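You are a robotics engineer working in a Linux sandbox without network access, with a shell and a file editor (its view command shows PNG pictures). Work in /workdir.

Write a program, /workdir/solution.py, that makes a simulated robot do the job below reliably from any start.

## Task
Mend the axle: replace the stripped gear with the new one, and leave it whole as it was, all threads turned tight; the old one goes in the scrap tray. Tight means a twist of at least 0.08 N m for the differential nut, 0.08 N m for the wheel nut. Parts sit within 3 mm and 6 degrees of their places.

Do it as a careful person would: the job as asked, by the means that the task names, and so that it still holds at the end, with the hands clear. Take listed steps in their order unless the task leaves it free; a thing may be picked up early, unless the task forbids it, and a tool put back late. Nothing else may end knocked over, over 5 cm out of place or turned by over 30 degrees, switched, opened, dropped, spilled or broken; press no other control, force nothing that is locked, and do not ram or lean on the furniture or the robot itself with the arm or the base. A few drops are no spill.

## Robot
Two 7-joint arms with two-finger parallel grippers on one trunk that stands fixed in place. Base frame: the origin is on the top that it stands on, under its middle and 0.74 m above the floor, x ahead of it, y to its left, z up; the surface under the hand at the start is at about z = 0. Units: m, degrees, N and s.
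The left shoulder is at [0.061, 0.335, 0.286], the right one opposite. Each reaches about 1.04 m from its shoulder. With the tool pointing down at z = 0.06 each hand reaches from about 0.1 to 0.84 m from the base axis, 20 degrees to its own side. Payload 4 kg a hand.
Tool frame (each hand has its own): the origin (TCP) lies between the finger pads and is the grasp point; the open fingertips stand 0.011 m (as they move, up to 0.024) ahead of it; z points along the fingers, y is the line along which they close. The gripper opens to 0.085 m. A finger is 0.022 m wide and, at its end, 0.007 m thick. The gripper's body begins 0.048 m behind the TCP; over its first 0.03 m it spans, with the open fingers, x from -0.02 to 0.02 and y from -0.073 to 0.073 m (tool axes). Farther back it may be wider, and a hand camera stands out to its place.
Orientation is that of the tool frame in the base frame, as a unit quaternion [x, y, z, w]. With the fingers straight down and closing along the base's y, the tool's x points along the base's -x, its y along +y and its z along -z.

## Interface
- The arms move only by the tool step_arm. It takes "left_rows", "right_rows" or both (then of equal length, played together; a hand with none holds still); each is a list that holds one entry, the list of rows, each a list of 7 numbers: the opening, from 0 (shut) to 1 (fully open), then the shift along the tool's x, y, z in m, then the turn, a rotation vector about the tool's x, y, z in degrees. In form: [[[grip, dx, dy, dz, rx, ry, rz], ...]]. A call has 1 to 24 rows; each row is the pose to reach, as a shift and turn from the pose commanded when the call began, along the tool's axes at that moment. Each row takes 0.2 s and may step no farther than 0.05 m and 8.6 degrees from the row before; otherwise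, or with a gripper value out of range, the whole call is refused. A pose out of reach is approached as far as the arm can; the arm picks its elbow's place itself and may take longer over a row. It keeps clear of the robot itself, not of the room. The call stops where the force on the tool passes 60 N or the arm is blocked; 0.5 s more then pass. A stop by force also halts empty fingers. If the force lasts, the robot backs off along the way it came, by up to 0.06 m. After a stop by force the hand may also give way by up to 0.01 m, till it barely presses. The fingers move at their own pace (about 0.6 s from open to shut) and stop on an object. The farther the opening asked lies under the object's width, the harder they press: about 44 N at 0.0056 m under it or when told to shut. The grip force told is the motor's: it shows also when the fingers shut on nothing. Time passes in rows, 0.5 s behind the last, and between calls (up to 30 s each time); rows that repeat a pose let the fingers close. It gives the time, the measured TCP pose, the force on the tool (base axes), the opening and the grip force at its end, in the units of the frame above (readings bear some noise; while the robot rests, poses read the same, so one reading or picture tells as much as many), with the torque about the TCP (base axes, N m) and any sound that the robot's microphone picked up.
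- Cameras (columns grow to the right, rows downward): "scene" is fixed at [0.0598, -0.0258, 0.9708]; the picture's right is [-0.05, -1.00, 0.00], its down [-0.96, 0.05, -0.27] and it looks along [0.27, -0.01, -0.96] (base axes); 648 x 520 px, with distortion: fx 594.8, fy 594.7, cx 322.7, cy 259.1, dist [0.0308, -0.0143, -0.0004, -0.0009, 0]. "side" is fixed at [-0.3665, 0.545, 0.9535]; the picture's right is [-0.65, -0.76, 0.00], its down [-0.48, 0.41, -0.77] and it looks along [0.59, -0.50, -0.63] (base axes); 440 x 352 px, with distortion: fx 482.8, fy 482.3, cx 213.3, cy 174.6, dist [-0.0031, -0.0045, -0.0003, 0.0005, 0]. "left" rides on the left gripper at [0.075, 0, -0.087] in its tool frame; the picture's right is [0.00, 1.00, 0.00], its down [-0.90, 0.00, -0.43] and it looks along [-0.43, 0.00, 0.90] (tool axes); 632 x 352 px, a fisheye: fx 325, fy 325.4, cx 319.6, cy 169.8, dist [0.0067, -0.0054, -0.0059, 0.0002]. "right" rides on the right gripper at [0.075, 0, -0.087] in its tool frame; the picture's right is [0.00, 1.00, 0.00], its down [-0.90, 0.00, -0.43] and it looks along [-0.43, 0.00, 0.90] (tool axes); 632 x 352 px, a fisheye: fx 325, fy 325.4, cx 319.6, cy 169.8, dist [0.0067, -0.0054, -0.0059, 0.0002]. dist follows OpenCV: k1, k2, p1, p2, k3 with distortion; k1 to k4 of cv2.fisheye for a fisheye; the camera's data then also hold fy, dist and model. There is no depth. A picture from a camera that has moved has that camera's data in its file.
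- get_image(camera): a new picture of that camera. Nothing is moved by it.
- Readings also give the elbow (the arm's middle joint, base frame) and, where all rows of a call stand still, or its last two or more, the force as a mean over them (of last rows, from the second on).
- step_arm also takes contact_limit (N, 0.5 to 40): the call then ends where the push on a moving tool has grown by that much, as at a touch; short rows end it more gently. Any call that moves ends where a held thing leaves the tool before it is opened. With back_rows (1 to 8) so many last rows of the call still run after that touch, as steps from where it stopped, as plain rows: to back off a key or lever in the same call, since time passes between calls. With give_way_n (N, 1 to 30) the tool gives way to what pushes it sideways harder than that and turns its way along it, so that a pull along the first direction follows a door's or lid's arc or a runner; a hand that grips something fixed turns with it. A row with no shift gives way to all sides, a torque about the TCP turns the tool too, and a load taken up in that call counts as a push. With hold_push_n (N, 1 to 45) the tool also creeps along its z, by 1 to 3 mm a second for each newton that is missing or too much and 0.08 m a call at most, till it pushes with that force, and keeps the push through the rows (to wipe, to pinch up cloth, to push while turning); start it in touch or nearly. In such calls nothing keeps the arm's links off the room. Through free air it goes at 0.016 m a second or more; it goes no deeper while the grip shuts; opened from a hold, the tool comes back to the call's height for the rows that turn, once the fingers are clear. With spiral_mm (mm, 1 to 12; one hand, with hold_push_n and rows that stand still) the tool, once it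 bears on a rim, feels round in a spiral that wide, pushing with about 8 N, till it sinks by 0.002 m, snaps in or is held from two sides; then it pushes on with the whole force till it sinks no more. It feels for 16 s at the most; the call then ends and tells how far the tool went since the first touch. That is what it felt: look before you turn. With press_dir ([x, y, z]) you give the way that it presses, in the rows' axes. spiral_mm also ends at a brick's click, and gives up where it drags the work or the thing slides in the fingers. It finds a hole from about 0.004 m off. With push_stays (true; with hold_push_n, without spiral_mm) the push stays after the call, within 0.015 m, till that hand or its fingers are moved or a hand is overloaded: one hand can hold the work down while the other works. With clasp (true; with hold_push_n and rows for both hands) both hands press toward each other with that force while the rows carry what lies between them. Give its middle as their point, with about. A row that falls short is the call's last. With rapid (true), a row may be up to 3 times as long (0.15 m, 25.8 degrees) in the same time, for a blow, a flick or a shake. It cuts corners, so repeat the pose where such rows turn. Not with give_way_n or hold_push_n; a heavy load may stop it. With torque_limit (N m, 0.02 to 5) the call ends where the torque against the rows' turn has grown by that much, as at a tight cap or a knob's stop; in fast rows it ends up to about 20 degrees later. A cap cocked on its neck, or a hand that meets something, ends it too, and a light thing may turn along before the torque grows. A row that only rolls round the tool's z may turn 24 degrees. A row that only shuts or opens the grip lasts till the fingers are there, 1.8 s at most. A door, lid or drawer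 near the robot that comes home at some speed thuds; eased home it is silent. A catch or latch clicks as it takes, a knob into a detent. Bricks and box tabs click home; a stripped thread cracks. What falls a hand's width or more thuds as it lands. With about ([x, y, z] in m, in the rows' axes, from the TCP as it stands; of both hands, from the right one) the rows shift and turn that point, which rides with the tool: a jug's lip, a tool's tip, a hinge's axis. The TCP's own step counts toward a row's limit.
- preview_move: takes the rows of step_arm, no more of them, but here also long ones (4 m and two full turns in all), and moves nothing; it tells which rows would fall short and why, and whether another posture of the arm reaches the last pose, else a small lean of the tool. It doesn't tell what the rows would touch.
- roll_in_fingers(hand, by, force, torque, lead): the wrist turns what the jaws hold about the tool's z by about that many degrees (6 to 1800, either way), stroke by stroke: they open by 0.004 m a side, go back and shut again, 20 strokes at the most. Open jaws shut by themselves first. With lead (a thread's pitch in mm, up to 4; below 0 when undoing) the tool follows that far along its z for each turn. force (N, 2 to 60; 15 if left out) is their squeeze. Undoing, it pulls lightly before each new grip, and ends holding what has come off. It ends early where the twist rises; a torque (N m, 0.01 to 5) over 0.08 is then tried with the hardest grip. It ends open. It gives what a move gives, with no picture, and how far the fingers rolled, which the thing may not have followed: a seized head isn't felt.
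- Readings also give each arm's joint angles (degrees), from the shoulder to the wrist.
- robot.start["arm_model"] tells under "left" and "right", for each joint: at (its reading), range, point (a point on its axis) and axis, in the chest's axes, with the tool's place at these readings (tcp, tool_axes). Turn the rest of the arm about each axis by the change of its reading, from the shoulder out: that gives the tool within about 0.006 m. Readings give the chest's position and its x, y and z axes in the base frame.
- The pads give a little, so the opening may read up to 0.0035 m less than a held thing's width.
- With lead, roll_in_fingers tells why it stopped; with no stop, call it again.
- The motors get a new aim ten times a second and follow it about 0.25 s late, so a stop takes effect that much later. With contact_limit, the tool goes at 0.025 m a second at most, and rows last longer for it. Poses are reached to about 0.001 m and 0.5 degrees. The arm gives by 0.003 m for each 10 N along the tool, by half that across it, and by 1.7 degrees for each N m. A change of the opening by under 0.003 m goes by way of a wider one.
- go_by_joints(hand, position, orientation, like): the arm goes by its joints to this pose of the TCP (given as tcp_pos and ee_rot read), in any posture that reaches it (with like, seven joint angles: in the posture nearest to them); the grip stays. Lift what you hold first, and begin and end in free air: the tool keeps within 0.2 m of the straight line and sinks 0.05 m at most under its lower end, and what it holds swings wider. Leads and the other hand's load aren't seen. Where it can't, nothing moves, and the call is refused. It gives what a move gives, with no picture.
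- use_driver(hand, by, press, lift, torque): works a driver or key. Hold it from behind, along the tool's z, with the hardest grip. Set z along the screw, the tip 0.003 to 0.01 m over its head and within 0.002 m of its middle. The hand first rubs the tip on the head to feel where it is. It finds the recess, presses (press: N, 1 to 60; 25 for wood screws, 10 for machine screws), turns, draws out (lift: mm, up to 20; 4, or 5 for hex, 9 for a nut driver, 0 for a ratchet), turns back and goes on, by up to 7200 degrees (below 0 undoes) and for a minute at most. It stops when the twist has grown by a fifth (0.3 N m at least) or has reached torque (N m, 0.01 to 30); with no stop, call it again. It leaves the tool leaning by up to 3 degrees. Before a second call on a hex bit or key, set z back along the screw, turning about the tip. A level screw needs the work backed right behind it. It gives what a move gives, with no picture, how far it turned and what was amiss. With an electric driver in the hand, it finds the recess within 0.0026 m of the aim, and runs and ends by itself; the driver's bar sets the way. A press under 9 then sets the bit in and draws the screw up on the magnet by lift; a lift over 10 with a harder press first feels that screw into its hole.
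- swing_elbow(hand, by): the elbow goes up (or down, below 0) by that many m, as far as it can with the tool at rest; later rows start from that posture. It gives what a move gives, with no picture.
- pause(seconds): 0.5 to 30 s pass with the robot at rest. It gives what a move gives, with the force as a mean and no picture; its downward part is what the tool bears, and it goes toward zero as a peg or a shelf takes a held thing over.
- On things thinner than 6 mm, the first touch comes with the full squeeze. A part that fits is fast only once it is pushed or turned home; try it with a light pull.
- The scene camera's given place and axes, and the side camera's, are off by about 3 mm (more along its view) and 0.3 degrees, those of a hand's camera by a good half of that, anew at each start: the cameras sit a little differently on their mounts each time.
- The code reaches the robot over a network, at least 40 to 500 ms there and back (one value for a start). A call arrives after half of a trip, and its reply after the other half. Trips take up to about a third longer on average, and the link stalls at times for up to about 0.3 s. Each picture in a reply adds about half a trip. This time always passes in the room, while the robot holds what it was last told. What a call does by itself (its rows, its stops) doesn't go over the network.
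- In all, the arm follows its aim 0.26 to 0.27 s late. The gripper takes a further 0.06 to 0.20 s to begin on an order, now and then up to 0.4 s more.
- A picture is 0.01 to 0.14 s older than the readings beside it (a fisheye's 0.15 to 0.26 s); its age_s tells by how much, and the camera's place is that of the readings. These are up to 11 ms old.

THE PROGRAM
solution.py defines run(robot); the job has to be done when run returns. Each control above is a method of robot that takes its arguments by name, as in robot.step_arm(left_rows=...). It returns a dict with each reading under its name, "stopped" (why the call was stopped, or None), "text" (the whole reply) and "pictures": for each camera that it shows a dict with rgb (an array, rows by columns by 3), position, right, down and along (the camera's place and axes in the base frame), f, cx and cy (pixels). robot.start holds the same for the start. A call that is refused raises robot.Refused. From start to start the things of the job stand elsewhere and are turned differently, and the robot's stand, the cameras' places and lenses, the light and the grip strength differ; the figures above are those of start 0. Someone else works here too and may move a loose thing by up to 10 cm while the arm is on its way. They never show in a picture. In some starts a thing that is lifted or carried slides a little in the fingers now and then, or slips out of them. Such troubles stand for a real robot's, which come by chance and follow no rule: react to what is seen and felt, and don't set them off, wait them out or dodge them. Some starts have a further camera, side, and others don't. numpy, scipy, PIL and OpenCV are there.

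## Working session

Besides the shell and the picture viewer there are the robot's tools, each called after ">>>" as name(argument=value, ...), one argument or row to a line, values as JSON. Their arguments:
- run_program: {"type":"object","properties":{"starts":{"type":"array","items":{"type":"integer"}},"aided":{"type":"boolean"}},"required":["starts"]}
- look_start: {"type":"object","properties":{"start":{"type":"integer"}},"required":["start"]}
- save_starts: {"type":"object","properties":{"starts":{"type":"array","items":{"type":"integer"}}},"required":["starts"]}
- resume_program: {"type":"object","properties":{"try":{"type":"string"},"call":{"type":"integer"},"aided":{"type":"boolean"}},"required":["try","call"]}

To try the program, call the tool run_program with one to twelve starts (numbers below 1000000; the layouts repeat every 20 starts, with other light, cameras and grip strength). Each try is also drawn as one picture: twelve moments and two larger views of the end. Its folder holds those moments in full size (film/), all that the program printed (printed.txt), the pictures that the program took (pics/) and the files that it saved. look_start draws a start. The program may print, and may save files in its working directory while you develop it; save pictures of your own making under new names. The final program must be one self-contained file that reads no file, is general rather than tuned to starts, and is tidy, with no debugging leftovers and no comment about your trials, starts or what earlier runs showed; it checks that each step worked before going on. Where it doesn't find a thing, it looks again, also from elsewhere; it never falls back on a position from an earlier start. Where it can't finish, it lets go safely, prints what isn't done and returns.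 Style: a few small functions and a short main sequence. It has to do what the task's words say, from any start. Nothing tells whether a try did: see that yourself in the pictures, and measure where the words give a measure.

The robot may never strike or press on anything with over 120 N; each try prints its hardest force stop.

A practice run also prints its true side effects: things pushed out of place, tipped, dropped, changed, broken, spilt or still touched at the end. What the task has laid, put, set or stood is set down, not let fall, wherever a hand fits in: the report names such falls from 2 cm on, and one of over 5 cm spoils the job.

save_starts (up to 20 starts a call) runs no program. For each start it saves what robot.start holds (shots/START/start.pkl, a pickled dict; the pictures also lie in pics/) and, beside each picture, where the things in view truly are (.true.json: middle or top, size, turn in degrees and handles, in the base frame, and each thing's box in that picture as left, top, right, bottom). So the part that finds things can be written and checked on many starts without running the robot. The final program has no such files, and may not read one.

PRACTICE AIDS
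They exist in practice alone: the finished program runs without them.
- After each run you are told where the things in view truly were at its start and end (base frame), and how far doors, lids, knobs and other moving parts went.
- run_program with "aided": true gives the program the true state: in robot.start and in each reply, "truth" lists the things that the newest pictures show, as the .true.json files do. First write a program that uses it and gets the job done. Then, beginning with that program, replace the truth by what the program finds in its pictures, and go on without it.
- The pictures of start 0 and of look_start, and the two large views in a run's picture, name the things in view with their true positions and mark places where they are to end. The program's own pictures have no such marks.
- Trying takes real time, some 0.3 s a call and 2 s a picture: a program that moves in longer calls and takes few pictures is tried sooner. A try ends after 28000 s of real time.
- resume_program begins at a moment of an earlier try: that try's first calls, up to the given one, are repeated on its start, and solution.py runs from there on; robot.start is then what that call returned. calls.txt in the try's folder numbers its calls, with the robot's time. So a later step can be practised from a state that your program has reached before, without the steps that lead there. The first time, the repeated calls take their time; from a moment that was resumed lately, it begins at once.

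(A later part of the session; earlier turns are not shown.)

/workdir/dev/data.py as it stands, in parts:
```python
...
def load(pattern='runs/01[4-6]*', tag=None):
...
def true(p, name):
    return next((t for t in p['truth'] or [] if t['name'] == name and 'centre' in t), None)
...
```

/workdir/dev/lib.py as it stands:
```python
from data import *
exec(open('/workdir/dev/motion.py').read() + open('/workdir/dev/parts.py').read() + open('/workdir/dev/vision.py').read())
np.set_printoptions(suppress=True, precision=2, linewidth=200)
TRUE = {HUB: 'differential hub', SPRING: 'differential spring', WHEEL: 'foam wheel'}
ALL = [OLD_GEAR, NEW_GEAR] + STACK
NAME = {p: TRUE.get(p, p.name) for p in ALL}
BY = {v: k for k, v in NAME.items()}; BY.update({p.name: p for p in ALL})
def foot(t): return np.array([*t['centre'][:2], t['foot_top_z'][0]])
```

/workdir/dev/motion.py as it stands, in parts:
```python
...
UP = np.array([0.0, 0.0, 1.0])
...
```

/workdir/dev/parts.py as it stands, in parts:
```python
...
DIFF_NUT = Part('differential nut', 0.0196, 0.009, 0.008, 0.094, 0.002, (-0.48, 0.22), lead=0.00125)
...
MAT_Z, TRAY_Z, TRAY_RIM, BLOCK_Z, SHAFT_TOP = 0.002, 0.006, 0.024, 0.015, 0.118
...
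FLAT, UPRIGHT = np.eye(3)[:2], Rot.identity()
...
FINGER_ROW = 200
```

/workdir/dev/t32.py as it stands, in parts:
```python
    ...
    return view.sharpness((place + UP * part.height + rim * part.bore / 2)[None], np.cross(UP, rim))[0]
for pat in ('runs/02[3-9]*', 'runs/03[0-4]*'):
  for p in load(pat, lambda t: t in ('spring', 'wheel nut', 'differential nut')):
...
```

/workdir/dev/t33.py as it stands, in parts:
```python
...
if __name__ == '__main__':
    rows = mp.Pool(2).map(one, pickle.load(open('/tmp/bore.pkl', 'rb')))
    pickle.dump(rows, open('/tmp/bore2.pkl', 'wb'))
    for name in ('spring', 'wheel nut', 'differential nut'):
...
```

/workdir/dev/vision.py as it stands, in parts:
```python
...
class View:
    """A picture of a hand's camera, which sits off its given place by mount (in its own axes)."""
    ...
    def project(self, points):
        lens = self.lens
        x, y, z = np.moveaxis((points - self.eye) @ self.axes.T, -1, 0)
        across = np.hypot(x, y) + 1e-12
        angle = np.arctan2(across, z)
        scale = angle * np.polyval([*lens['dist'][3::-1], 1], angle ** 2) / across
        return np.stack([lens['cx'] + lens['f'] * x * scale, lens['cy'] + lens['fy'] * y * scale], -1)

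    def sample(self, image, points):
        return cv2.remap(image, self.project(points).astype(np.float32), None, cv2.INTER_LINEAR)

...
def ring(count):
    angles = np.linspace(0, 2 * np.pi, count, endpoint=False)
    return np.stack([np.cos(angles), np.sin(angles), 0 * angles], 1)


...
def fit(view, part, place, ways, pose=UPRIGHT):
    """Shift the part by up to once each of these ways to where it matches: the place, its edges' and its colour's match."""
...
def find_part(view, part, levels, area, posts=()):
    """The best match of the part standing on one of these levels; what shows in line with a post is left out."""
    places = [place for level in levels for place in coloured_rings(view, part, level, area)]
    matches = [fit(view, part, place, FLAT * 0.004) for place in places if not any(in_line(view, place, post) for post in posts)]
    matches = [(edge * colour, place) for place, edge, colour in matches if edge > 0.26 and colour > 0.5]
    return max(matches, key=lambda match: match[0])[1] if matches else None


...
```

>>> run_program(
  starts=[158,159,160,161,162,163,164,165,170,175],
  aided=true,
)

```text
start 158: the program ran to its end; ended at 1265 s after 859 calls; force stops 0; side effects: none; picture: runs/035_start158/film.png
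truly, at the start (base frame, m): new gear middle [0.298, 0.155, 0.019], turned -90.0 degrees; foam wheel middle [0.283, -0.01, 0.086], turned -90.0 degrees; wheel nut middle [0.283, -0.01, 0.115], turned -90.0 degrees; stripped gear middle [0.283, -0.01, 0.056], turned -90.0 degrees; scrap tray top [0.391, -0.111, 0.006], turned 72.0 degrees; scrap tray middle [0.391, -0.111, 0.013], turned -108.0 degrees; leaflet middle [0.592, 0.002, 0.133], turned -89.0 degrees
truly, at the end (base frame, m): new gear middle [0.298, 0.155, 0.019], turned -90.0 degrees; differential hub middle [0.283, -0.01, 0.068], turned -90.0 degrees; thrust bearing middle [0.283, -0.01, 0.079], turned -90.0 degrees; differential spring middle [0.373, 0.154, 0.008], turned 58.0 degrees; foam wheel middle [0.373, 0.069, 0.024], turned -90.0 degrees; differential nut middle [0.419, -0.005, 0.007], turned -128.0 degrees; wheel nut middle [0.372, 0.005, 0.008], turned -78.0 degrees; stripped gear middle [0.283, -0.01, 0.056], turned -90.0 degrees; scrap tray top [0.391, -0.111, 0.006], turned 72.0 degrees; leaflet middle [0.592, 0.002, 0.133], turned -89.0 degrees; small bearing carrier middle [0.31, 0.38, 0.008], turned -90.0 degrees; drive cup middle [0.383, 0.42, 0.015], turned -90.0 degrees; scrap tray middle [0.391, -0.111, 0.013], turned -108.0 degrees; small bearing carrier middle [0.31, 0.435, 0.008], turned -90.0 degrees; upper gear case middle [0.228, 0.409, 0.013], turned -90.0 degrees; belt pulley middle [0.383, 0.485, 0.009], turned -90.0 degrees

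start 159: the program ran to its end; ended at 757 s after 438 calls; force stops 0; side effects: none; picture: runs/035_start159/film.png
truly, at the start (base frame, m): new gear middle [0.148, 0.205, 0.019], turned -90.0 degrees; foam wheel middle [0.133, 0.04, 0.086], turned -90.0 degrees; wheel nut middle [0.133, 0.04, 0.115], turned -90.0 degrees; stripped gear middle [0.133, 0.04, 0.056], turned -90.0 degrees; scrap tray top [0.206, -0.125, 0.006], turned 54.0 degrees; leaflet middle [0.442, 0.018, 0.133], turned -90.0 degrees; scrap tray middle [0.206, -0.125, 0.013], turned -126.0 degrees; drive cup middle [0.233, 0.47, 0.015], turned -90.0 degrees; small bearing carrier middle [0.16, 0.43, 0.008], turned -90.0 degrees
truly, at the end (base frame, m):

start 160: the program ran to its end; ended at 1249 s after 830 calls; force stops 0; side effects: none; picture: runs/035_start160/film.png
truly, at the start (base frame, m): new gear middle [0.298, 0.155, 0.019], turned -90.0 degrees; foam wheel middle [0.283, -0.01, 0.086], turned -90.0 degrees; wheel nut middle [0.283, -0.01, 0.115], turned -90.0 degrees; stripped gear middle [0.283, -0.01, 0.056], turned -90.0 degrees; scrap tray top [0.268, -0.174, 0.006], turned 103.0 degrees; leaflet middle [0.588, -0.041, 0.133], turned -89.0 degrees; scrap tray middle [0.268, -0.174, 0.013], turned -77.0 degrees
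truly, at the end (base frame, m): new gear middle [0.298, 0.155, 0.019], turned -90.0 degrees; differential hub middle [0.283, -0.01, 0.068], turned -90.0 degrees; thrust bearing middle [0.283, -0.01, 0.079], turned -90.0 degrees; differential spring middle [0.374, -0.115, 0.01], turned -90.0 degrees; foam wheel middle [0.374, 0.054, 0.024], turned -90.0 degrees; differential nut middle [0.375, -0.065, 0.007], turned -114.0 degrees; wheel nut middle [0.373, -0.011, 0.008], turned -80.0 degrees; stripped gear middle [0.283, -0.01, 0.056], turned -90.0 degrees; scrap tray top [0.268, -0.174, 0.006], turned 103.0 degrees; scrap tray middle [0.268, -0.174, 0.013], turned -77.0 degrees; leaflet middle [0.588, -0.041, 0.133], turned -89.0 degrees

start 161: the program ran to its end; ended at 1813 s after 1207 calls; force stops 0; side effects: none; picture: runs/035_start161/film.png
truly, at the start (base frame, m): new gear middle [0.248, 0.155, 0.019], turned -90.0 degrees; foam wheel middle [0.233, -0.01, 0.086], turned -90.0 degrees; wheel nut middle [0.233, -0.01, 0.115], turned -90.0 degrees; stripped gear middle [0.233, -0.01, 0.056], turned -90.0 degrees; scrap tray top [0.339, -0.116, 0.006], turned 128.0 degrees; leaflet middle [0.539, 0.02, 0.133], turned -92.0 degrees; scrap tray middle [0.339, -0.116, 0.013], turned -52.0 degrees; drive cup middle [0.333, 0.42, 0.015], turned -90.0 degrees; small bearing carrier middle [0.26, 0.38, 0.008], turned -90.0 degrees
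truly, at the end (base frame, m): new gear middle [0.248, 0.155, 0.019], turned -90.0 degrees; differential hub middle [0.233, -0.01, 0.068], turned -90.0 degrees; thrust bearing middle [0.233, -0.01, 0.079], turned -90.0 degrees; differential spring middle [0.323, 0.185, 0.01], turned 90.0 degrees; foam wheel middle [0.322, 0.071, 0.024], turned -96.0 degrees; differential nut middle [0.328, 0.144, 0.012], turned -90.0 degrees; wheel nut middle [0.322, 0.005, 0.008], turned -103.0 degrees; stripped gear middle [0.233, -0.01, 0.056], turned -90.0 degrees; scrap tray top [0.339, -0.116, 0.006], turned 128.0 degrees; leaflet middle [0.539, 0.02, 0.133], turned -92.0 degrees; small bearing carrier middle [0.26, 0.38, 0.008], turned -90.0 degrees; drive cup middle [0.333, 0.42, 0.015], turned -90.0 degrees; small bearing carrier middle [0.26, 0.435, 0.008], turned -90.0 degrees; upper gear case middle [0.178, 0.409, 0.013], turned -90.0 degrees; belt pulley middle [0.333, 0.485, 0.009], turned -90.0 degrees; scrap tray middle [0.339, -0.116, 0.013], turned -52.0 degrees
STUCK differential nut Stuck('the differential nut is nowhere to be seen')
STUCK spring Stuck('too many tries with the spring')

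start 162: the program ran to its end; ended at 1294 s after 818 calls; force stops 0; side effects: none; picture: runs/035_start162/film.png
truly, at the start (base frame, m): new gear middle [0.298, 0.155, 0.019], turned -90.0 degrees; foam wheel middle [0.283, -0.01, 0.086], turned -90.0 degrees; wheel nut middle [0.283, -0.01, 0.115], turned -90.0 degrees; stripped gear middle [0.283, -0.01, 0.056], turned -90.0 degrees; scrap tray top [0.321, -0.194, 0.006], turned 61.0 degrees; scrap tray middle [0.321, -0.194, 0.013], turned -119.0 degrees; leaflet middle [0.596, -0.005, 0.133], turned -89.0 degrees; small bearing carrier middle [0.31, 0.38, 0.008], turned -90.0 degrees; drive cup middle [0.383, 0.42, 0.015], turned -90.0 degrees
truly, at the end (base frame, m): new gear middle [0.298, 0.155, 0.019], turned -90.0 degrees; differential hub middle [0.283, -0.01, 0.068], turned -90.0 degrees; thrust bearing middle [0.283, -0.01, 0.079], turned -90.0 degrees; differential spring middle [0.372, 0.04, 0.008], turned 117.0 degrees; foam wheel middle [0.374, -0.075, 0.024], turned -90.0 degrees; differential nut middle [0.242, -0.137, 0.012], turned 156.0 degrees; wheel nut middle [0.373, -0.01, 0.008], turned -123.0 degrees; stripped gear middle [0.283, -0.01, 0.056], turned -90.0 degrees; scrap tray top [0.321, -0.194, 0.006], turned 61.0 degrees; leaflet middle [0.596, -0.005, 0.133], turned -89.0 degrees; scrap tray middle [0.321, -0.194, 0.013], turned -119.0 degrees; small bearing carrier middle [0.31, 0.38, 0.008], turned -90.0 degrees
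STUCK differential nut Stuck('the differential nut is nowhere to be seen')

start 163: the program ran to its end; ended at 708 s after 363 calls; force stops 0; side effects: none; picture: runs/035_start163/film.png
truly, at the start (base frame, m): new gear middle [0.148, 0.205, 0.019], turned -90.0 degrees; foam wheel middle [0.133, 0.04, 0.086], turned -90.0 degrees; wheel nut middle [0.133, 0.04, 0.115], turned -90.0 degrees; stripped gear middle [0.133, 0.04, 0.056], turned -90.0 degrees; scrap tray top [0.167, -0.138, 0.006], turned 59.0 degrees; leaflet middle [0.433, 0.013, 0.133], turned -91.0 degrees; scrap tray middle [0.167, -0.138, 0.013], turned -121.0 degrees; drive cup middle [0.233, 0.47, 0.015], turned -90.0 degrees
truly, at the end (base frame, m):

start 164: the program ran to its end; ended at 1176 s after 759 calls; force stops 0; side effects: none; picture: runs/035_start164/film.png
truly, at the start (base frame, m): new gear middle [0.298, 0.205, 0.019], turned -90.0 degrees; foam wheel middle [0.283, 0.04, 0.086], turned -90.0 degrees; wheel nut middle [0.283, 0.04, 0.115], turned -90.0 degrees; stripped gear middle [0.283, 0.04, 0.056], turned -90.0 degrees; scrap tray top [0.256, -0.088, 0.006], turned 76.0 degrees; scrap tray middle [0.256, -0.088, 0.013], turned -104.0 degrees; leaflet middle [0.581, 0.093, 0.133], turned -90.0 degrees; small bearing carrier middle [0.31, 0.43, 0.008], turned -90.0 degrees; drive cup middle [0.383, 0.47, 0.015], turned -90.0 degrees; small bearing carrier middle [0.31, 0.485, 0.008], turned -90.0 degrees; upper gear case middle [0.228, 0.459, 0.013], turned -90.0 degrees
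truly, at the end (base frame, m): new gear middle [0.298, 0.205, 0.019], turned -90.0 degrees; differential hub middle [0.283, 0.04, 0.068], turned -90.0 degrees; thrust bearing middle [0.283, 0.04, 0.079], turned -92.0 degrees; differential spring middle [0.374, 0.14, 0.008], turned -111.0 degrees; foam wheel middle [0.374, -0.024, 0.024], turned -89.0 degrees; differential nut middle [0.399, 0.094, 0.012], turned -146.0 degrees; wheel nut middle [0.373, 0.041, 0.008], turned -102.0 degrees; stripped gear middle [0.283, 0.04, 0.056], turned -90.0 degrees; scrap tray top [0.256, -0.088, 0.006], turned 76.0 degrees; leaflet middle [0.582, 0.093, 0.133], turned -90.0 degrees; scrap tray middle [0.256, -0.088, 0.013], turned -104.0 degrees; small bearing carrier middle [0.31, 0.43, 0.008], turned -90.0 degrees; drive cup middle [0.383, 0.47, 0.015], turned -90.0 degrees; upper gear case middle [0.228, 0.459, 0.013], turned -90.0 degrees; small bearing carrier middle [0.31, 0.485, 0.008], turned -90.0 degrees
STUCK differential nut Dropped()

start 165: the program ran to its end; ended at 623 s after 386 calls; force stops 0; side effects: none; picture: runs/035_start165/film.png
truly, at the start (base frame, m): new gear middle [0.298, 0.205, 0.019], turned -90.0 degrees; foam wheel middle [0.283, 0.04, 0.086], turned -90.0 degrees; wheel nut middle [0.283, 0.04, 0.115], turned -90.0 degrees; stripped gear middle [0.283, 0.04, 0.056], turned -90.0 degrees; scrap tray top [0.262, -0.096, 0.006], turned 80.0 degrees; scrap tray middle [0.262, -0.096, 0.013], turned -100.0 degrees; leaflet middle [0.592, 0.067, 0.133], turned -89.0 degrees
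truly, at the end (base frame, m):

start 170: the program ran to its end; ended at 1315 s after 730 calls; force stops 0; side effects: none; picture: runs/035_start170/film.png
truly, at the start (base frame, m): new gear middle [0.298, 0.155, 0.019], turned -90.0 degrees; foam wheel middle [0.283, -0.01, 0.086], turned -90.0 degrees; wheel nut middle [0.283, -0.01, 0.115], turned -90.0 degrees; stripped gear middle [0.283, -0.01, 0.056], turned -90.0 degrees; scrap tray top [0.405, -0.161, 0.006], turned 97.0 degrees; leaflet middle [0.6, -0.025, 0.133], turned -90.0 degrees; scrap tray middle [0.405, -0.161, 0.013], turned -83.0 degrees; small bearing carrier middle [0.31, 0.38, 0.008], turned -90.0 degrees; drive cup middle [0.383, 0.42, 0.015], turned -90.0 degrees; small bearing carrier middle [0.31, 0.435, 0.008], turned -90.0 degrees; upper gear case middle [0.228, 0.409, 0.013], turned -90.0 degrees; belt pulley middle [0.383, 0.485, 0.009], turned -90.0 degrees
truly, at the end (base frame, m): new gear middle [0.298, 0.155, 0.019], turned -90.0 degrees; differential hub middle [0.283, -0.01, 0.068], turned -90.0 degrees; differential spring middle [0.373, 0.125, 0.008], turned -137.0 degrees; foam wheel middle [0.432, 0.06, 0.024], turned -85.0 degrees; differential nut middle [0.402, -0.055, 0.007], turned -85.0 degrees; wheel nut middle [0.373, -0.01, 0.008], turned -87.0 degrees; stripped gear middle [0.283, -0.01, 0.056], turned -90.0 degrees; scrap tray top [0.405, -0.161, 0.006], turned 97.0 degrees; leaflet middle [0.6, -0.025, 0.133], turned -90.0 degrees; small bearing carrier middle [0.31, 0.38, 0.008], turned -90.0 degrees; scrap tray middle [0.405, -0.161, 0.013], turned -83.0 degrees; drive cup middle [0.383, 0.42, 0.015], turned -90.0 degrees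; small bearing carrier middle [0.31, 0.435, 0.008], turned -90.0 degrees; upper gear case middle [0.228, 0.409, 0.013], turned -90.0 degrees; belt pulley middle [0.383, 0.485, 0.009], turned -90.0 degrees; large bearing carrier middle [0.318, 0.49, 0.008], turned -90.0 degrees

start 175: the program ran to its end; ended at 1216 s after 814 calls; force stops 0; side effects: none; picture: runs/035_start175/film.png
truly, at the start (base frame, m): new gear middle [0.198, 0.205, 0.019], turned -90.0 degrees; foam wheel middle [0.183, 0.04, 0.086], turned -90.0 degrees; wheel nut middle [0.183, 0.04, 0.115], turned -90.0 degrees; stripped gear middle [0.183, 0.04, 0.056], turned -90.0 degrees; scrap tray top [0.194, -0.109, 0.006], turned 106.0 degrees; leaflet middle [0.491, 0.003, 0.133], turned -88.0 degrees; scrap tray middle [0.194, -0.109, 0.013], turned -74.0 degrees; drive cup middle [0.283, 0.47, 0.015], turned -90.0 degrees; small bearing carrier middle [0.21, 0.43, 0.008], turned -90.0 degrees
truly, at the end (base frame, m): new gear middle [0.198, 0.205, 0.019], turned -90.0 degrees; differential hub middle [0.183, 0.04, 0.068], turned -90.0 degrees; thrust bearing middle [0.183, 0.04, 0.079], turned -90.0 degrees; differential spring middle [0.274, 0.14, 0.01], turned -90.0 degrees; foam wheel middle [0.273, -0.024, 0.024], turned -90.0 degrees; differential nut middle [0.274, 0.09, 0.007], turned 63.0 degrees; wheel nut middle [0.274, 0.04, 0.008], turned -102.0 degrees; stripped gear middle [0.183, 0.04, 0.056], turned -90.0 degrees; scrap tray top [0.194, -0.109, 0.006], turned 106.0 degrees; leaflet middle [0.491, 0.003, 0.133], turned -88.0 degrees; scrap tray middle [0.194, -0.109, 0.013], turned -74.0 degrees; small bearing carrier middle [0.21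, 0.43, 0.008], turned -90.0 degrees; drive cup middle [0.283, 0.47, 0.015], turned -90.0 degrees; upper gear case middle [0.128, 0.459, 0.013], turned -90.0 degrees; small bearing carrier middle [0.21, 0.485, 0.008], turned -90.0 degrees
```

```bash
cd /workdir; for d in runs/035*; do echo "== $d"; grep -h '##' $d/log.txt | sed 's/^ *## //' | tr '\n' '|' | sed 's/|LOW/\n  LOW/g; s/differential/d/g'; echo; done
```

```text
== runs/035_start158
LOW 22|TIPPED wheel nut 90|LAID wheel nut [-78.  40.  12.] 90 -103.0|RESULT wheel nut tilt 0 calls 65
  LOW 21|TIPPED d nut 90|LAID d nut [-59. 137.  12.] 90 169.0|RESULT d nut tilt 180 calls 127
  LOW 21|TIPPED spring 90|LAID spring [   7. -114.   10.] 90 -107.0|RESULT spring tilt 180 calls 61
  LOW 22|TIPPED spring 90|LAID spring [-69.  34.  10.] 90 -97.0|RESULT spring tilt 0 calls 63
  LOW 21|TIPPED spring 90|LAID spring [-77. -16.  10.] 90 -69.0|RESULT spring tilt 0 calls 69
  LOW 21|TIPPED spring 90|LAID spring [-30. 103.  10.] 90 -171.0|RESULT spring tilt 0 calls 57|
== runs/035_start159
LOW 22|TIPPED wheel nut 90|LAID wheel nut [126.  86.  12.] 90 -176.0|RESULT wheel nut tilt 180 calls 50
  LOW 22|TIPPED d nut 90|LAID d nut [ 89. -54.  12.] 90 -122.0|RESULT d nut tilt None calls 53
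  LOW 22|TIPPED spring None
  LOW 22|TIPPED spring None
  LOW 21|TIPPED spring None
  LOW 21|TIPPED spring None|
== runs/035_start160
LOW 22|TIPPED wheel nut 90|LAID wheel nut [126.  70.  12.] 90 103.0|RESULT wheel nut tilt 0 calls 59
  LOW 22|TIPPED d nut 90|LAID d nut [-63. -38.  12.] 90 -34.0|RESULT d nut tilt 0 calls 73
  LOW 21|TIPPED spring 90|LAID spring [-88. -74.  10.] 90 52.0|RESULT spring tilt 0 calls 58
  LOW 21|TIPPED spring 90|LAID spring [-69.  75.  10.] 90 -65.0|RESULT spring tilt 0 calls 107
  LOW 21|TIPPED spring 90|LAID spring [  95. -105.   10.] 90 -177.0|RESULT spring tilt 180 calls 94
  LOW 21|TIPPED spring 90|LAID spring [ 41. -69.  10.] 90 -132.0|RESULT spring tilt 90 calls 21|
== runs/035_start161
LOW 21|TIPPED wheel nut 90|LAID wheel nut [-39. -86.  12.] 90 146.0|RESULT wheel nut tilt 180 calls 62
  LOW 22|TIPPED d nut 90|LAID d nut [-27. 122.  12.] 90 -158.0|STUCK d nut Stuck('the d nut is nowhere to be seen')
  LOW 21|TIPPED spring 90|LAID spring [-49. -48.  10.] 90 152.0|RESULT spring tilt 180 calls 88
  LOW 21|TIPPED spring 90|LAID spring [ -65. -113.   10.] 90 -116.0|RESULT spring tilt 0 calls 65
  LOW 22|TIPPED spring 90|LAID spring [-90. -97.  10.] 90 158.0|RESULT spring tilt None calls 81
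  LOW 21|TIPPED spring 90|LAID spring [-21. -99.  10.] 90 26.0|STUCK spring Stuck('too many tries with the spring')|
== runs/035_start162
LOW 21|TIPPED wheel nut 90|LAID wheel nut [ 83. -90.  12.] 90 -53.0|RESULT wheel nut tilt 180 calls 47
  LOW 21|TIPPED d nut 90|LAID d nut [ -40. -127.   12.] 90 156.0|STUCK d nut Stuck('the d nut is nowhere to be seen')
  LOW 21|TIPPED spring 90|LAID spring [ 86. 138.  10.] 90 41.0|RESULT spring tilt 0 calls 68
  LOW 21|TIPPED spring 90|LAID spring [-62. 107.  10.] 90 30.0|RESULT spring tilt 0 calls 86
  LOW 21|TIPPED spring 90|LAID spring [-76. 128.  10.] 90 0.0|RESULT spring tilt 180 calls 83
  LOW 22|TIPPED spring 90|LAID spring [-76. -20.  10.] 90 155.0|RESULT spring tilt 180 calls 68|
== runs/035_start163
LOW 21|TIPPED wheel nut 90|LAID wheel nut [116.  81.  12.] 90 -92.0|RESULT wheel nut tilt None calls 49
  LOW 21|TIPPED d nut None
  LOW 28|TIPPED spring None
  LOW 22|TIPPED spring None
  LOW 21|TIPPED spring None
  LOW 21|TIPPED spring None|
== runs/035_start164
LOW 21|TIPPED wheel nut 90|LAID wheel nut [79. 11. 12.] 90 -96.0|RESULT wheel nut tilt 180 calls 48
  LOW 21|TIPPED d nut 90|STUCK d nut Dropped()
  LOW 36|TIPPED spring 0
  LOW 21|TIPPED spring 90|LAID spring [101.  83.  10.] 90 40.0|RESULT spring tilt 0 calls 54
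  LOW 21|TIPPED spring 90|LAID spring [71. 38. 10.] 90 0.0|RESULT spring tilt 180 calls 161
  LOW 22|TIPPED spring 90|LAID spring [58. 93. 10.] 90 -174.0|RESULT spring tilt 0 calls 75|
== runs/035_start165
LOW 22|TIPPED wheel nut 90|LAID wheel nut [111.   1.  12.] 90 -82.0|RESULT wheel nut tilt None calls 59
  LOW 21|TIPPED d nut None
  LOW 21|TIPPED spring None
  LOW 21|TIPPED spring None
  LOW 21|TIPPED spring None
  LOW 21|TIPPED spring None|
== runs/035_start170
LOW 22|TIPPED wheel nut 90|LAID wheel nut [95. 71. 12.] 90 -11.0|RESULT wheel nut tilt 0 calls 46
  LOW 21|TIPPED d nut 90|LAID d nut [-47. -81.  12.] 90 135.0|RESULT d nut tilt 180 calls 74
  LOW 21|TIPPED spring 90|LAID spring [43. 70. 10.] 90 -49.0|RESULT spring tilt 180 calls 46
  LOW 21|TIPPED spring 90|LAID spring [-63. -98.  10.] 90 -118.0|RESULT spring tilt 180 calls 59
  LOW 21|TIPPED spring 90|LAID spring [90. 51. 10.] 90 -102.0|RESULT spring tilt 0 calls 46
  LOW 21|TIPPED spring 90|LAID spring [-82. 107.  10.] 90 -94.0|RESULT spring tilt 180 calls 59|
== runs/035_start175
LOW 22|TIPPED wheel nut 90|LAID wheel nut [ 71. 108.  12.] 90 -119.0|RESULT wheel nut tilt 180 calls 53
  LOW 21|TIPPED d nut 90|LAID d nut [129.  40.  12.] 90 122.0|RESULT d nut tilt 0 calls 119
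  LOW 21|TIPPED spring 90|LAID spring [52. 89. 10.] 90 -56.0|RESULT spring tilt None calls 50
  LOW 21|TIPPED spring 90|LAID spring [ 96. 104.  10.] 90 69.0|RESULT spring tilt 0 calls 48
  LOW 21|TIPPED spring 90|LAID spring [ 91. 104.  10.] 90 -107.0|RESULT spring tilt 180 calls 48
  LOW 21|TIPPED spring 90|LAID spring [130.  19.  10.] 90 174.0|RESULT spring tilt 90 calls 76|
```

```bash
cd /workdir; show(){ awk -v pat="$2" 'index($0,pat){f=1} f{print} f&&/## (RESULT|STUCK)/{exit}' runs/035_start$1/log.txt | sed -E 's/ J\[[^]]*\] ey[-0-9.]*//' | grep 'LAID\|LYING\|RESULT\|!! [fgps]\|set_gap\|T differential spring\|PIC\|fit spring' | cut -c1-130; }; show 160 'LAID spring [ 41.'; echo; show 175 'LAID spring [130.'; echo; show 161 'LAID spring [-21.' | grep -v 'fit spring' | head -70
```

```text
   ## LAID spring [ 41. -69.  10.] 90 -132.0
809 t1222 fetch/look PIC left spring
        T differential spring [0.324, -0.079, 0.01] yaw -132.0 tilt 90 [-0.001, 0.02]
        fit spring [374.7  -8.1   0. ] by [1.3 2.1 0. ] edge 0.26 colour 0.00
        fit spring [324.1 -80.    2. ] by [-1.9 -1.8  0. ] edge 0.29 colour 0.54
        fit spring [324.1 -80.    2. ] by [-1.9 -1.8  0. ] edge 0.29 colour 0.54
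   !! fetch missed spring
811 t1224 fetch/look PIC left spring
        fit spring [325.3 -80.1   2. ] by [ 1.2 -0.1  0. ] edge 0.35 colour 0.76
        fit spring [325.3 -80.1   2. ] by [-0.6 -1.9  0. ] edge 0.35 colour 0.76
814 t1228 fetch/pick_up/look PIC left spring
        fit spring [323.7 -78.1   2. ] by [-1.6  1.9  0. ] edge 0.40 colour 0.82
        fit spring [323.7 -78.1   2. ] by [-1.6  1.9  0. ] edge 0.40 colour 0.82
818 t1233 fetch/pick_up/grip/set_gap L [324.  -77.7  28.4] yaw135 tl[-0.1  0.1] F[-0.5, 0.5, 0.4] Mz-0.03 g15.4/17  
822 t1238 park/look PIC left spring
        T differential spring [0.374, -0.115, 0.15] yaw -90.0 tilt 89 [0.14, 0.161]
825 t1244 park/set_down/let_go/set_gap L [ 373.2 -115.4   27.3] yaw180 tl[0.1 0.1] F[0.0, 0.7, -0.4] Mz0.0 g33.0/0  
827 t1246 park/set_down/look PIC left spring
        T differential spring [0.374, -0.115, 0.01] yaw -90.0 tilt 90 [-0.001, 0.02]
        fit spring [ 374.5 -115.6    2. ] by [ 1.1 -0.4  0. ] edge 0.33 colour 0.86
   ## RESULT spring tilt 90 calls 21

   ## LAID spring [130.  19.  10.] 90 174.0
739 t1118 fetch/look PIC left spring
        T differential spring [0.313, 0.059, 0.01] yaw 174.0 tilt 90 [0.001, 0.018]
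        fit spring [274.1  42.4   0. ] by [1.2 2.6 0. ] edge 0.32 colour 0.00
        fit spring [314.2  57.4   2. ] by [ 0.3 -1.4  0. ] edge 0.33 colour 0.62
        fit spring [314.2  57.4   2. ] by [ 0.3 -1.4  0. ] edge 0.33 colour 0.62
   !! fetch missed spring
741 t1120 fetch/look PIC left spring
        fit spring [314.1  57.4   2. ] by [-0.1 -0.1  0. ] edge 0.32 colour 0.66
        fit spring [314.1  57.4   2. ] by [ 0.2 -1.5  0. ] edge 0.32 colour 0.66
744 t1123 fetch/pick_up/look PIC left spring
        fit spring [314.2  56.4   2. ] by [ 0.1 -1.   0. ] edge 0.26 colour 0.58
        LYING spring [313.   58.9   2. ] 79
751 t1133 fetch/pick_up/grip/set_gap L [313.   59.2  28.7] yaw169 tl[-0.1  0. ] F[-0.2, 0.4, 0.5] Mz0.02 g11.4/23  
756 t1138 park/look PIC left spring
        T differential spring [0.322, 0.045, 0.148] yaw 88.0 tilt 90 [0.139, 0.158]
759 t1146 park/set_down/let_go/set_gap L [323.1  59.7  25. ] yaw89 tl[ -0.1 -47. ] F[0.6, -0.2, 0.6] Mz-0.01 g33.4/0  
761 t1148 park/set_down/look PIC left spring
        T differential spring [0.323, 0.044, 0.01] yaw -90.0 tilt 90 [-0.001, 0.021]
        fit spring [324.7  37.8   2. ] by [ 1.7 -7.1  0. ] edge 0.25 colour 0.39
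   !! set_down missed spring
   !! park missed spring
765 t1152 fetch/look PIC left spring
        fit spring [323.9  43.8   2. ] by [ 0.9 -1.   0. ] edge 0.33 colour 0.79
        fit spring [323.9  43.9   2. ] by [1. 0. 0.] edge 0.33 colour 0.79
768 t1155 fetch/pick_up/look PIC left spring
        fit spring [320.9  44.1   2. ] by [-3.   0.2  0. ] edge 0.32 colour 0.68
        LYING spring [323.5  43.6   2. ] 5
778 t1168 fetch/pick_up/grip/set_gap L [323.6  44.4  28.1] yaw-100 tl[-0.1  0.2] F[-0.1, -0.4, 0.1] Mz-0.02 g11.1/21  
783 t1175 park/look PIC left spring
        T differential spring [0.323, 0.046, 0.149] yaw 89.0 tilt 90 [0.139, 0.16]
787 t1183 park/set_down/let_go/set_gap L [321.9  60.   24.9] yaw89 tl[ -0.2 -47. ] F[-0.6, -0.1, 0.4] Mz0.02 g33.8/0  
789 t1185 park/set_down/look PIC left spring
        T differential spring [0.323, 0.046, 0.01] yaw -90.0 tilt 90 [0.001, 0.018]
        fit spring [324.   43.1   2. ] by [ 1.1 -1.7  0. ] edge 0.23 colour 0.59
793 t1190 fetch/look PIC left spring
        fit spring [323.6  45.1   2. ] by [-0.4  2.   0. ] edge 0.34 colour 0.78
        fit spring [323.6  45.2   2. ] by [ 0.6 -0.2  0. ] edge 0.34 colour 0.78
796 t1192 fetch/pick_up/look PIC left spring
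        fit spring [321.2  45.2   2. ] by [-2.4  0.   0. ] edge 0.36 colour 0.76
        fit spring [321.2  45.3   2. ] by [-2.4  0.1  0. ] edge 0.36 colour 0.78
802 t1200 fetch/pick_up/grip/set_gap L [321.4  45.2  28.1] yaw180 tl[-0.2  0.3] F[0.2, -0.4, -0.9] Mz0.02 g15.3/20  
806 t1205 park/look PIC left spring
        T differential spring [0.273, 0.142, 0.149] yaw -89.0 tilt 90 [0.14, 0.159]
809 t1211 park/set_down/let_go/set_gap L [271.7 140.2  27.9] yaw180 tl[ 0.2 -0.1] F[0.9, 0.2, 0.3] Mz0.0 g33.4/0  
811 t1212 park/set_down/look PIC left spring
        T differential spring [0.274, 0.14, 0.01] yaw -90.0 tilt 90 [0.001, 0.019]
        fit spring [271.6 139.6   2. ] by [-1.3 -0.3  0. ] edge 0.30 colour 0.69
   ## RESULT spring tilt 90 calls 76

   ## LAID spring [-21. -99.  10.] 90 26.0
811 t1260 fetch/look PIC left spring
        T differential spring [0.212, -0.109, 0.01] yaw 26.0 tilt 90 [-0.001, 0.021]
813 t1261 fetch/look_at_shaft/look PIC left spring
815 t1264 fetch/look_at_shaft/look PIC left spring
818 t1267 fetch/look_at_shaft/look PIC left spring
820 t1270 fetch/search/look PIC left spring
822 t1271 fetch/search/look PIC left spring
   !! fetch missed spring
824 t1273 fetch/look PIC left spring
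828 t1279 fetch/pick_up/look PIC left spring
        LYING spring [ 212.6 -109.     2. ] 116
834 t1287 fetch/pick_up/grip/set_gap L [ 213.1 -109.2   28.8] yaw71 tl[ 0.1 -0.1] F[-0.4, 0.0, -1.0] Mz-0.02 g18.1/29  
838 t1294 park/look PIC left spring
        T differential spring [0.323, 0.186, 0.151] yaw 45.0 tilt 89 [0.14, 0.162]
842 t1303 park/set_down/let_go/set_gap L [322.7 200.6  24.8] yaw90 tl[  0.  -46.8] F[0.1, 0.2, -0.1] Mz-0.02 g33.3/0  
844 t1306 park/set_down/look PIC left spring
        T differential spring [0.328, 0.186, 0.01] yaw -108.0 tilt 90 [0.0, 0.019]
848 t1310 fetch/look PIC left spring
852 t1315 fetch/pick_up/look PIC left spring
        LYING spring [327.5 185.8   2. ] 161
859 t1325 fetch/pick_up/grip/set_gap L [327.4 185.8  27.9] yaw-124 tl[ 0.1 -0.4] F[-0.3, -1.1, 0.7] Mz-0.01 g11.0/24  
864 t1331 park/look PIC left spring
        T differential spring [0.323, 0.184, 0.151] yaw 91.0 tilt 90 [0.141, 0.16]
867 t1338 park/set_down/let_go/set_gap L [323.7 201.2  24.7] yaw90 tl[ -0.1 -47. ] F[-0.4, -0.5, 0.5] Mz-0.02 g33.9/0  
869 t1341 park/set_down/look PIC left spring
        T differential spring [0.324, 0.187, 0.01] yaw -91.0 tilt 90 [-0.001, 0.021]
873 t1346 fetch/look PIC left spring
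877 t1350 fetch/pick_up/look PIC left spring
        LYING spring [323.8 186.4   2. ] 174
884 t1360 fetch/pick_up/grip/set_gap L [324.1 186.3  28.4] yaw-111 tl[-0.3 -0.2] F[0.1, -0.4, 0.2] Mz0.0 g11.1/21  
889 t1366 park/look PIC left spring
        T differential spring [0.323, 0.184, 0.147] yaw 90.0 tilt 90 [0.136, 0.158]
893 t1375 park/set_down/let_go/set_gap L [323.2 200.2  24.8] yaw90 tl[  0.3 -46.9] F[0.7, 0.4, 0.4] Mz-0.02 g33.7/0  
895 t1377 park/set_down/look PIC left spring
        T differential spring [0.323, 0.184, 0.01] yaw -90.0 tilt 90 [0.001, 0.018]
899 t1382 fetch/look PIC left spring
903 t1387 fetch/pick_up/look PIC left spring
        LYING spring [323.  183.7   2. ] 174
910 t1397 fetch/pick_up/grip/set_gap L [323.  183.3  28.1] yaw-111 tl[-0.1 -0.1] F[-0.4, -0.2, 0.1] Mz-0.02 g10.8/21  
915 t1403 park/look PIC left spring
        T differential spring [0.323, 0.182, 0.15] yaw 89.0 tilt 90 [0.141, 0.159]
918 t1410 park/set_down/let_go/set_gap L [322.9 200.9  24.8] yaw90 tl[  0. -47.] F[-0.8, 0.1, 0.2] Mz-0.03 g33.8/0  
920 t1413 park/set_down/look PIC left spring
        T differential spring [0.322, 0.184, 0.01] yaw -89.0 tilt 90 [-0.001, 0.021]
924 t1418 fetch/look PIC left spring
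928 t1422 fetch/pick_up/look PIC left spring
        LYING spring [322.3 183.2   2. ] 5
934 t1430 fetch/pick_up/grip/set_gap L [322.  182.6  28.2] yaw-115 tl[-0.  -0.2] F[0.4, 0.0, -0.2] Mz-0.01 g11.2/21  
939 t1437 park/look PIC left spring
        T differential spring [0.323, 0.182, 0.152] yaw 91.0 tilt 90 [0.141, 0.163]
943 t1445 park/set_down/let_go/set_gap L [323.5 200.   25. ] yaw90 tl[  0.  -46.9] F[0.2, 0.3, 0.6] Mz0.05 g33.6/0  
945 t1448 park/set_down/look PIC left spring
        T differential spring [0.324, 0.185, 0.01] yaw -90.0 tilt 90 [0.001, 0.019]
949 t1453 fetch/look PIC left spring
953 t1457 fetch/pick_up/look PIC left spring
        LYING spring [323.6 185.    2. ] 5
959 t1466 fetch/pick_up/grip/set_gap L [323.9 185.3  28.7] yaw-115 tl[-0.1  0.1] F[-0.7, 0.2, 0.2] Mz-0.01 g11.0/21  
964 t1473 park/look PIC left spring
        T differential spring [0.323, 0.182, 0.149] yaw 95.0 tilt 89 [0.14, 0.158]
968 t1481 park/set_down/let_go/set_gap L [323.  200.7  24.7] yaw90 tl[ -0.1 -46.9] F[0.0, 0.2, 0.2] Mz0.02 g33.9/0  
970 t1484 park/set_down/look PIC left spring
        T differential spring [0.324, 0.182, 0.01] yaw -89.0 tilt 90 [-0.001, 0.021]
974 t1488 fetch/look PIC left spring
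978 t1493 fetch/pick_up/look PIC left spring
        LYING spring [324.  182.2   2. ] 6
984 t1502 fetch/pick_up/grip/set_gap L [324.3 182.2  28.9] yaw-114 tl[-0.1 -0.1] F[-1.0, -0.7, 0.4] Mz0.0 g11.0/21  
989 t1508 park/look PIC left spring
        T differential spring [0.322, 0.18, 0.15] yaw 90.0 tilt 90 [0.139, 0.161]
992 t1516 park/set_down/let_go/set_gap L [322.8 200.9  25.1] yaw90 tl[ -0.  -46.9] F[-0.4, 0.3, 0.1] Mz0.03 g33.6/0  
```

```bash
cd /workdir/dev; cat > t35.py <<'EOF'
from lib import *
cv2.setNumThreads(1)
part = DIFF_NUT
S = []
for pat in ('runs/030_start40', 'runs/035*', 'runs/032*'):
  for p in load(pat):
    t = true(p, NAME[part])
    if not t or t['centre'][2] > 0.02 or p.get('mount') is None or p['axle'] is None: continue
    lying = 60 < t['tilt'] < 120
    if not lying and (hash(p['id']) % 5): continue
    view = View(p['pic'], p['mount']); c = np.array([*t['centre'][:2], MAT_Z])
    u, v = view.project(c + UP * 0.009)
    if not (20 < u < 612 and 15 < v < FINGER_ROW) or view.eye[2] < 0.2: continue
    S.append((lying, p['id'], view, c))
print(sum(s[0] for s in S), len(S))
import copy
for tint in [(-0.48, 0.22), (-0.56, 0.26), (-0.64, 0.28), (-0.7, 0.3), (-0.4, 0.22), (-0.5, 0.32)]:
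    q = copy.copy(part); q.tint = np.array(tint); res = {True: [], False: []}
    for lying, i, view, c in S:
        f = find_part(view, q, [MAT_Z], ((c[0] - 0.04, c[0] + 0.04), (c[1] - 0.04, c[1] + 0.04)))
        res[lying].append((f is not None, fit(view, q, c, FLAT * 0.004)[2]))
    print(tint, {k: (round(np.mean([r[0] for r in v]), 2), np.round(np.percentile([r[1] for r in v], [5, 25, 50]), 2)) for k, v in res.items()})
for L in (True, False):
    m = np.array([np.median(view.sample(view.tint, (c + UP * 0.009 + ring(24) * 0.007)[None])[0], 0) for lying, i, view, c in S if lying == L])
    print(L, np.percentile(m, [5, 25, 50, 75, 95], axis=0).T)
EOF
time OMP_NUM_THREADS=1 python t35.py
```

```text
254 306
(-0.48, 0.22) {True: (np.float64(0.37), array([0.21, 0.38, 0.49])), False: (np.float64(0.94), array([0.67, 0.93, 0.96]))}
(-0.56, 0.26) {True: (np.float64(0.3), array([0.19, 0.35, 0.45])), False: (np.float64(0.94), array([0.54, 0.8 , 0.87]))}
(-0.64, 0.28) {True: (np.float64(0.16), array([0.16, 0.3 , 0.38])), False: (np.float64(0.94), array([0.44, 0.66, 0.73]))}
(-0.7, 0.3) {True: (np.float64(0.1), array([0.14, 0.26, 0.33])), False: (np.float64(0.92), array([0.37, 0.57, 0.63]))}
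(-0.4, 0.22) {True: (np.float64(0.37), array([0.23, 0.4 , 0.5 ])), False: (np.float64(0.96), array([0.63, 0.83, 0.9 ]))}
(-0.5, 0.32) {True: (np.float64(0.36), array([0.2 , 0.37, 0.47])), False: (np.float64(0.94), array([0.53, 0.78, 0.87]))}
True [[-0.51 -0.41 -0.34 -0.19 -0.11]
 [ 0.11  0.13  0.2   0.24  0.3 ]]
False [[-0.51 -0.49 -0.47 -0.44 -0.37]
 [ 0.12  0.2   0.23  0.25  0.27]]
real	2m26.415s
user	2m14.413s
sys	0m10.598s
```

```bash
cd /workdir/dev; sed -i "s#for pat in ('runs/02\[3-9\]\*', 'runs/03\[0-4\]\*'):#for pat in ('runs/035*',):#; s#/tmp/bore.pkl#/tmp/bore35.pkl#" t32.py; sed -i 's#/tmp/bore.pkl#/tmp/bore35.pkl#; s#/tmp/bore2.pkl#/tmp/bore35b.pkl#' t33.py; export OMP_NUM_THREADS=1 OPENBLAS_NUM_THREADS=1; python t32.py > /dev/null; python t33.py >/dev/null; python - <<'EOF'
import pickle, numpy as np
rows = pickle.load(open('/tmp/bore2.pkl', 'rb')) + pickle.load(open('/tmp/bore35b.pkl', 'rb'))
for name in ('spring', 'wheel nut', 'differential nut'):
    R = [r for r in rows if r[0] == name and r[2] is not None and r[3] < 10]
    key = lambda r: r[9] / min(r[4], r[6])
    U = sorted([r for r in R if (r[2] < 10 or r[2] > 170)], key=key)[::-1]
    L = sorted([r for r in R if 10 <= r[2] <= 170], key=key)
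    print('==', name, len(U), len(L))
    for k, X in (('U', U[:5]), ('L', L[:8])):
        for r in X: print('  ', k, r[1:4], 'up', np.round(r[4:6], 2), 'bore', np.round(r[6], 2), 'ly', np.round(r[9:], 2), 'ratio', round(key(r), 2))
    print('  low edge', [(r[1], round(r[9], 2), round(r[8], 2)) for r in L if r[9] < 0.27 or r[8] < 0.18])
EOF
```

```text
== spring 156 112
   U ('023/9:272', 0, 3) up [0.15 0.64] bore 0.46 ly [0.19 0.5 ] ratio 1.32
   U ('034/150:218', 180, 2) up [0.36 0.44] bore 0.88 ly [0.38 0.7 ] ratio 1.07
   U ('035/175:420', 0, 1) up [0.32 0.94] bore 0.6 ly [0.34 0.82] ratio 1.05
   U ('031/117:275', 0, 1) up [0.34 0.9 ] bore 0.68 ly [0.35 0.76] ratio 1.04
   U ('032/127:300', 0, 2) up [0.33 0.95] bore 0.66 ly [0.34 0.87] ratio 1.03
   L ('030/43:192', 147, 0) up [0.24 0.86] bore 0.46 ly [0.23 0.72] ratio 0.97
   L ('035/164:526', 90, 1) up [0.26 0.47] bore 0.26 ly [0.28 0.9 ] ratio 1.08
   L ('035/162:646', 90, 1) up [0.28 0.63] bore 0.25 ly [0.28 0.81] ratio 1.11
   L ('035/160:556', 90, 2) up [0.26 0.46] bore 0.31 ly [0.3  0.91] ratio 1.14
   L ('035/170:465', 90, 3) up [0.26 0.73] bore 0.27 ly [0.31 0.73] ratio 1.19
   L ('035/161:953', 90, 0) up [0.26 0.59] bore 0.27 ly [0.32 0.84] ratio 1.2
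   L ('035/160:569', 90, 3) up [0.33 0.76] bore 0.33 ly [0.4  0.83] ratio 1.23
   L ('035/161:1105', 90, 1) up [0.25 0.4 ] bore 0.29 ly [0.3 0.8] ratio 1.23
  low edge [('030/43:192', np.float64(0.23), np.float64(0.16)), ('030/48:261', np.float64(0.24), np.float64(0.22)), ('035/162:476', np.float64(0.26), np.float64(0.21))]
== wheel nut 94 23
   U ('030/45:395', 0, 0) up [0.46 0.91] bore 0.37 ly [0.31 0.89] ratio 0.84
   U ('032/131:415', 0, 2) up [0.55 0.86] bore 0.42 ly [0.35 0.85] ratio 0.84
   U ('030/41:064', 0, 0) up [0.48 0.91] bore 0.37 ly [0.31 0.88] ratio 0.82
   U ('023/0:367', 0, 0) up [0.5  0.89] bore 0.4 ly [0.32 0.86] ratio 0.82
   U ('035/164:071', 0, 2) up [0.51 0.85] bore 0.42 ly [0.34 0.84] ratio 0.81
   L ('030/45:065', 21, 1) up [0.27 0.87] bore 0.51 ly [0.32 0.84] ratio 1.16
   L ('034/153:231', 90, 1) up [0.33 0.74] bore 0.27 ly [0.45 0.93] ratio 1.64
   L ('035/162:113', 90, 2) up [0.25 0.79] bore 0.24 ly [0.42 0.82] ratio 1.73
   L ('035/161:125', 90, 4) up [0.25 0.77] bore 0.27 ly [0.48 0.89] ratio 1.89
   L ('035/163:114', 90, 2) up [0.32 0.9 ] bore 0.24 ly [0.47 0.89] ratio 1.96
   L ('035/160:124', 90, 2) up [0.26 0.87] bore 0.23 ly [0.46 0.85] ratio 1.99
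   L ('035/175:113', 90, 1) up [0.25 0.78] bore 0.31 ly [0.51 0.87] ratio 2.07
   L ('035/164:113', 90, 2) up [0.32 0.87] bore 0.25 ly [0.56 0.85] ratio 2.27
  low edge []
== differential nut 89 19
   U ('023/9:301', 0, 2) up [0.42 0.87] bore 0.6 ly [0.32 0.8 ] ratio 0.77
   U ('035/160:330', 0, 2) up [0.34 0.88] bore 0.55 ly [0.26 0.86] ratio 0.77
   U ('035/175:222', 0, 2) up [0.34 0.8 ] bore 0.48 ly [0.26 0.77] ratio 0.76
   U ('030/45:327', 0, 3) up [0.37 0.8 ] bore 0.47 ly [0.27 0.79] ratio 0.74
   U ('023/36:306', 0, 1) up [0.42 0.86] bore 0.55 ly [0.3  0.83] ratio 0.72
   L ('035/170:239', 90, 4) up [0.22 0.51] bore 0.25 ly [0.33 0.9 ] ratio 1.47
   L ('035/161:298', 90, 4) up [0.21 0.49] bore 0.18 ly [0.26 0.96] ratio 1.47
   L ('035/159:274', 90, 2) up [0.29 0.52] bore 0.28 ly [0.41 0.74] ratio 1.49
   L ('030/40:478', 90, 5) up [0.28 0.59] bore 0.3 ly [0.47 0.75] ratio 1.68
   L ('035/159:250', 90, 4) up [0.25 0.5 ] bore 0.27 ly [0.44 0.6 ] ratio 1.75
   L ('035/161:316', 90, 4) up [0.21 0.51] bore 0.15 ly [0.27 0.93] ratio 1.75
   L ('035/160:256', 90, 2) up [0.2  0.49] bore 0.17 ly [0.3  0.79] ratio 1.79
   L ('035/162:253', 90, 1) up [0.17 0.49] bore 0.2 ly [0.31 0.89] ratio 1.8
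  low edge [('035/161:298', np.float64(0.26), np.float64(0.25))]
```

```bash
cd /workdir/dev; python - <<'EOF'
import pickle, numpy as np
rows = pickle.load(open('/tmp/bore2.pkl', 'rb')) + pickle.load(open('/tmp/bore35b.pkl', 'rb'))
for name in ('spring', 'wheel nut', 'differential nut'):
    R = [r for r in rows if r[0] == name and r[2] is not None]
    key = lambda r: r[9] / r[6]
    U = sorted([r for r in R if (r[2] < 10 or r[2] > 170)], key=key)[::-1]
    L = sorted([r for r in R if 10 <= r[2] <= 170], key=key)
    print('==', name, len(U), len(L))
    for k, X in (('U', U[:4]), ('L', L[:6])):
        for r in X: print('  ', k, r[1:4], 'up', np.round(r[4:6], 2), 'bore', np.round(r[6], 2), 'ly', np.round(r[9:], 2), 'ratio', round(key(r), 2))
EOF
```

```text
== spring 157 112
   U ('034/152:225', 180, 2) up [0.37 0.79] bore 0.46 ly [0.35 0.8 ] ratio 0.75
   U ('034/154:266', 0, 2) up [0.37 0.87] bore 0.46 ly [0.33 0.75] ratio 0.72
   U ('035/161:744', 180, 1) up [0.34 0.85] bore 0.48 ly [0.31 0.75] ratio 0.64
   U ('034/155:227', 180, 2) up [0.42 0.86] bore 0.63 ly [0.38 0.75] ratio 0.6
   L ('030/43:192', 147, 0) up [0.24 0.86] bore 0.46 ly [0.23 0.72] ratio 0.5
   L ('035/160:556', 90, 2) up [0.26 0.46] bore 0.31 ly [0.3  0.91] ratio 0.97
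   L ('030/48:261', 90, 3) up [0.2  0.62] bore 0.24 ly [0.24 0.9 ] ratio 1.0
   L ('035/161:1002', 90, 1) up [0.19 0.4 ] bore 0.32 ly [0.33 0.76] ratio 1.03
   L ('035/161:1105', 90, 1) up [0.25 0.4 ] bore 0.29 ly [0.3 0.8] ratio 1.05
   L ('035/164:526', 90, 1) up [0.26 0.47] bore 0.26 ly [0.28 0.9 ] ratio 1.08
== wheel nut 98 23
   U ('030/45:395', 0, 0) up [0.46 0.91] bore 0.37 ly [0.31 0.89] ratio 0.84
   U ('032/131:415', 0, 2) up [0.55 0.86] bore 0.42 ly [0.35 0.85] ratio 0.84
   U ('030/41:064', 0, 0) up [0.48 0.91] bore 0.37 ly [0.31 0.88] ratio 0.82
   U ('023/0:367', 0, 0) up [0.5  0.89] bore 0.4 ly [0.32 0.86] ratio 0.82
   L ('030/45:065', 21, 1) up [0.27 0.87] bore 0.51 ly [0.32 0.84] ratio 0.63
   L ('035/163:090', 90, 2) up [0.2  0.55] bore 0.31 ly [0.49 0.89] ratio 1.57
   L ('034/153:231', 90, 1) up [0.33 0.74] bore 0.27 ly [0.45 0.93] ratio 1.64
   L ('035/175:113', 90, 1) up [0.25 0.78] bore 0.31 ly [0.51 0.87] ratio 1.66
   L ('035/162:113', 90, 2) up [0.25 0.79] bore 0.24 ly [0.42 0.82] ratio 1.73
   L ('035/161:125', 90, 4) up [0.25 0.77] bore 0.27 ly [0.48 0.89] ratio 1.75
== differential nut 91 19
   U ('030/45:327', 0, 3) up [0.37 0.8 ] bore 0.47 ly [0.27 0.79] ratio 0.57
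   U ('023/19:297', 0, 1) up [0.45 0.73] bore 0.53 ly [0.29 0.79] ratio 0.56
   U ('023/36:306', 0, 1) up [0.42 0.86] bore 0.55 ly [0.3  0.83] ratio 0.55
   U ('035/175:222', 0, 2) up [0.34 0.8 ] bore 0.48 ly [0.26 0.77] ratio 0.54
   L ('035/161:341', 90, 5) up [0.18 0.39] bore 0.3 ly [0.33 0.81] ratio 1.11
   L ('035/170:239', 90, 4) up [0.22 0.51] bore 0.25 ly [0.33 0.9 ] ratio 1.33
   L ('035/161:298', 90, 4) up [0.21 0.49] bore 0.18 ly [0.26 0.96] ratio 1.47
   L ('035/159:274', 90, 2) up [0.29 0.52] bore 0.28 ly [0.41 0.74] ratio 1.49
   L ('030/40:478', 90, 5) up [0.28 0.59] bore 0.3 ly [0.47 0.75] ratio 1.56
   L ('035/162:253', 90, 1) up [0.17 0.49] bore 0.2 ly [0.31 0.89] ratio 1.57
```

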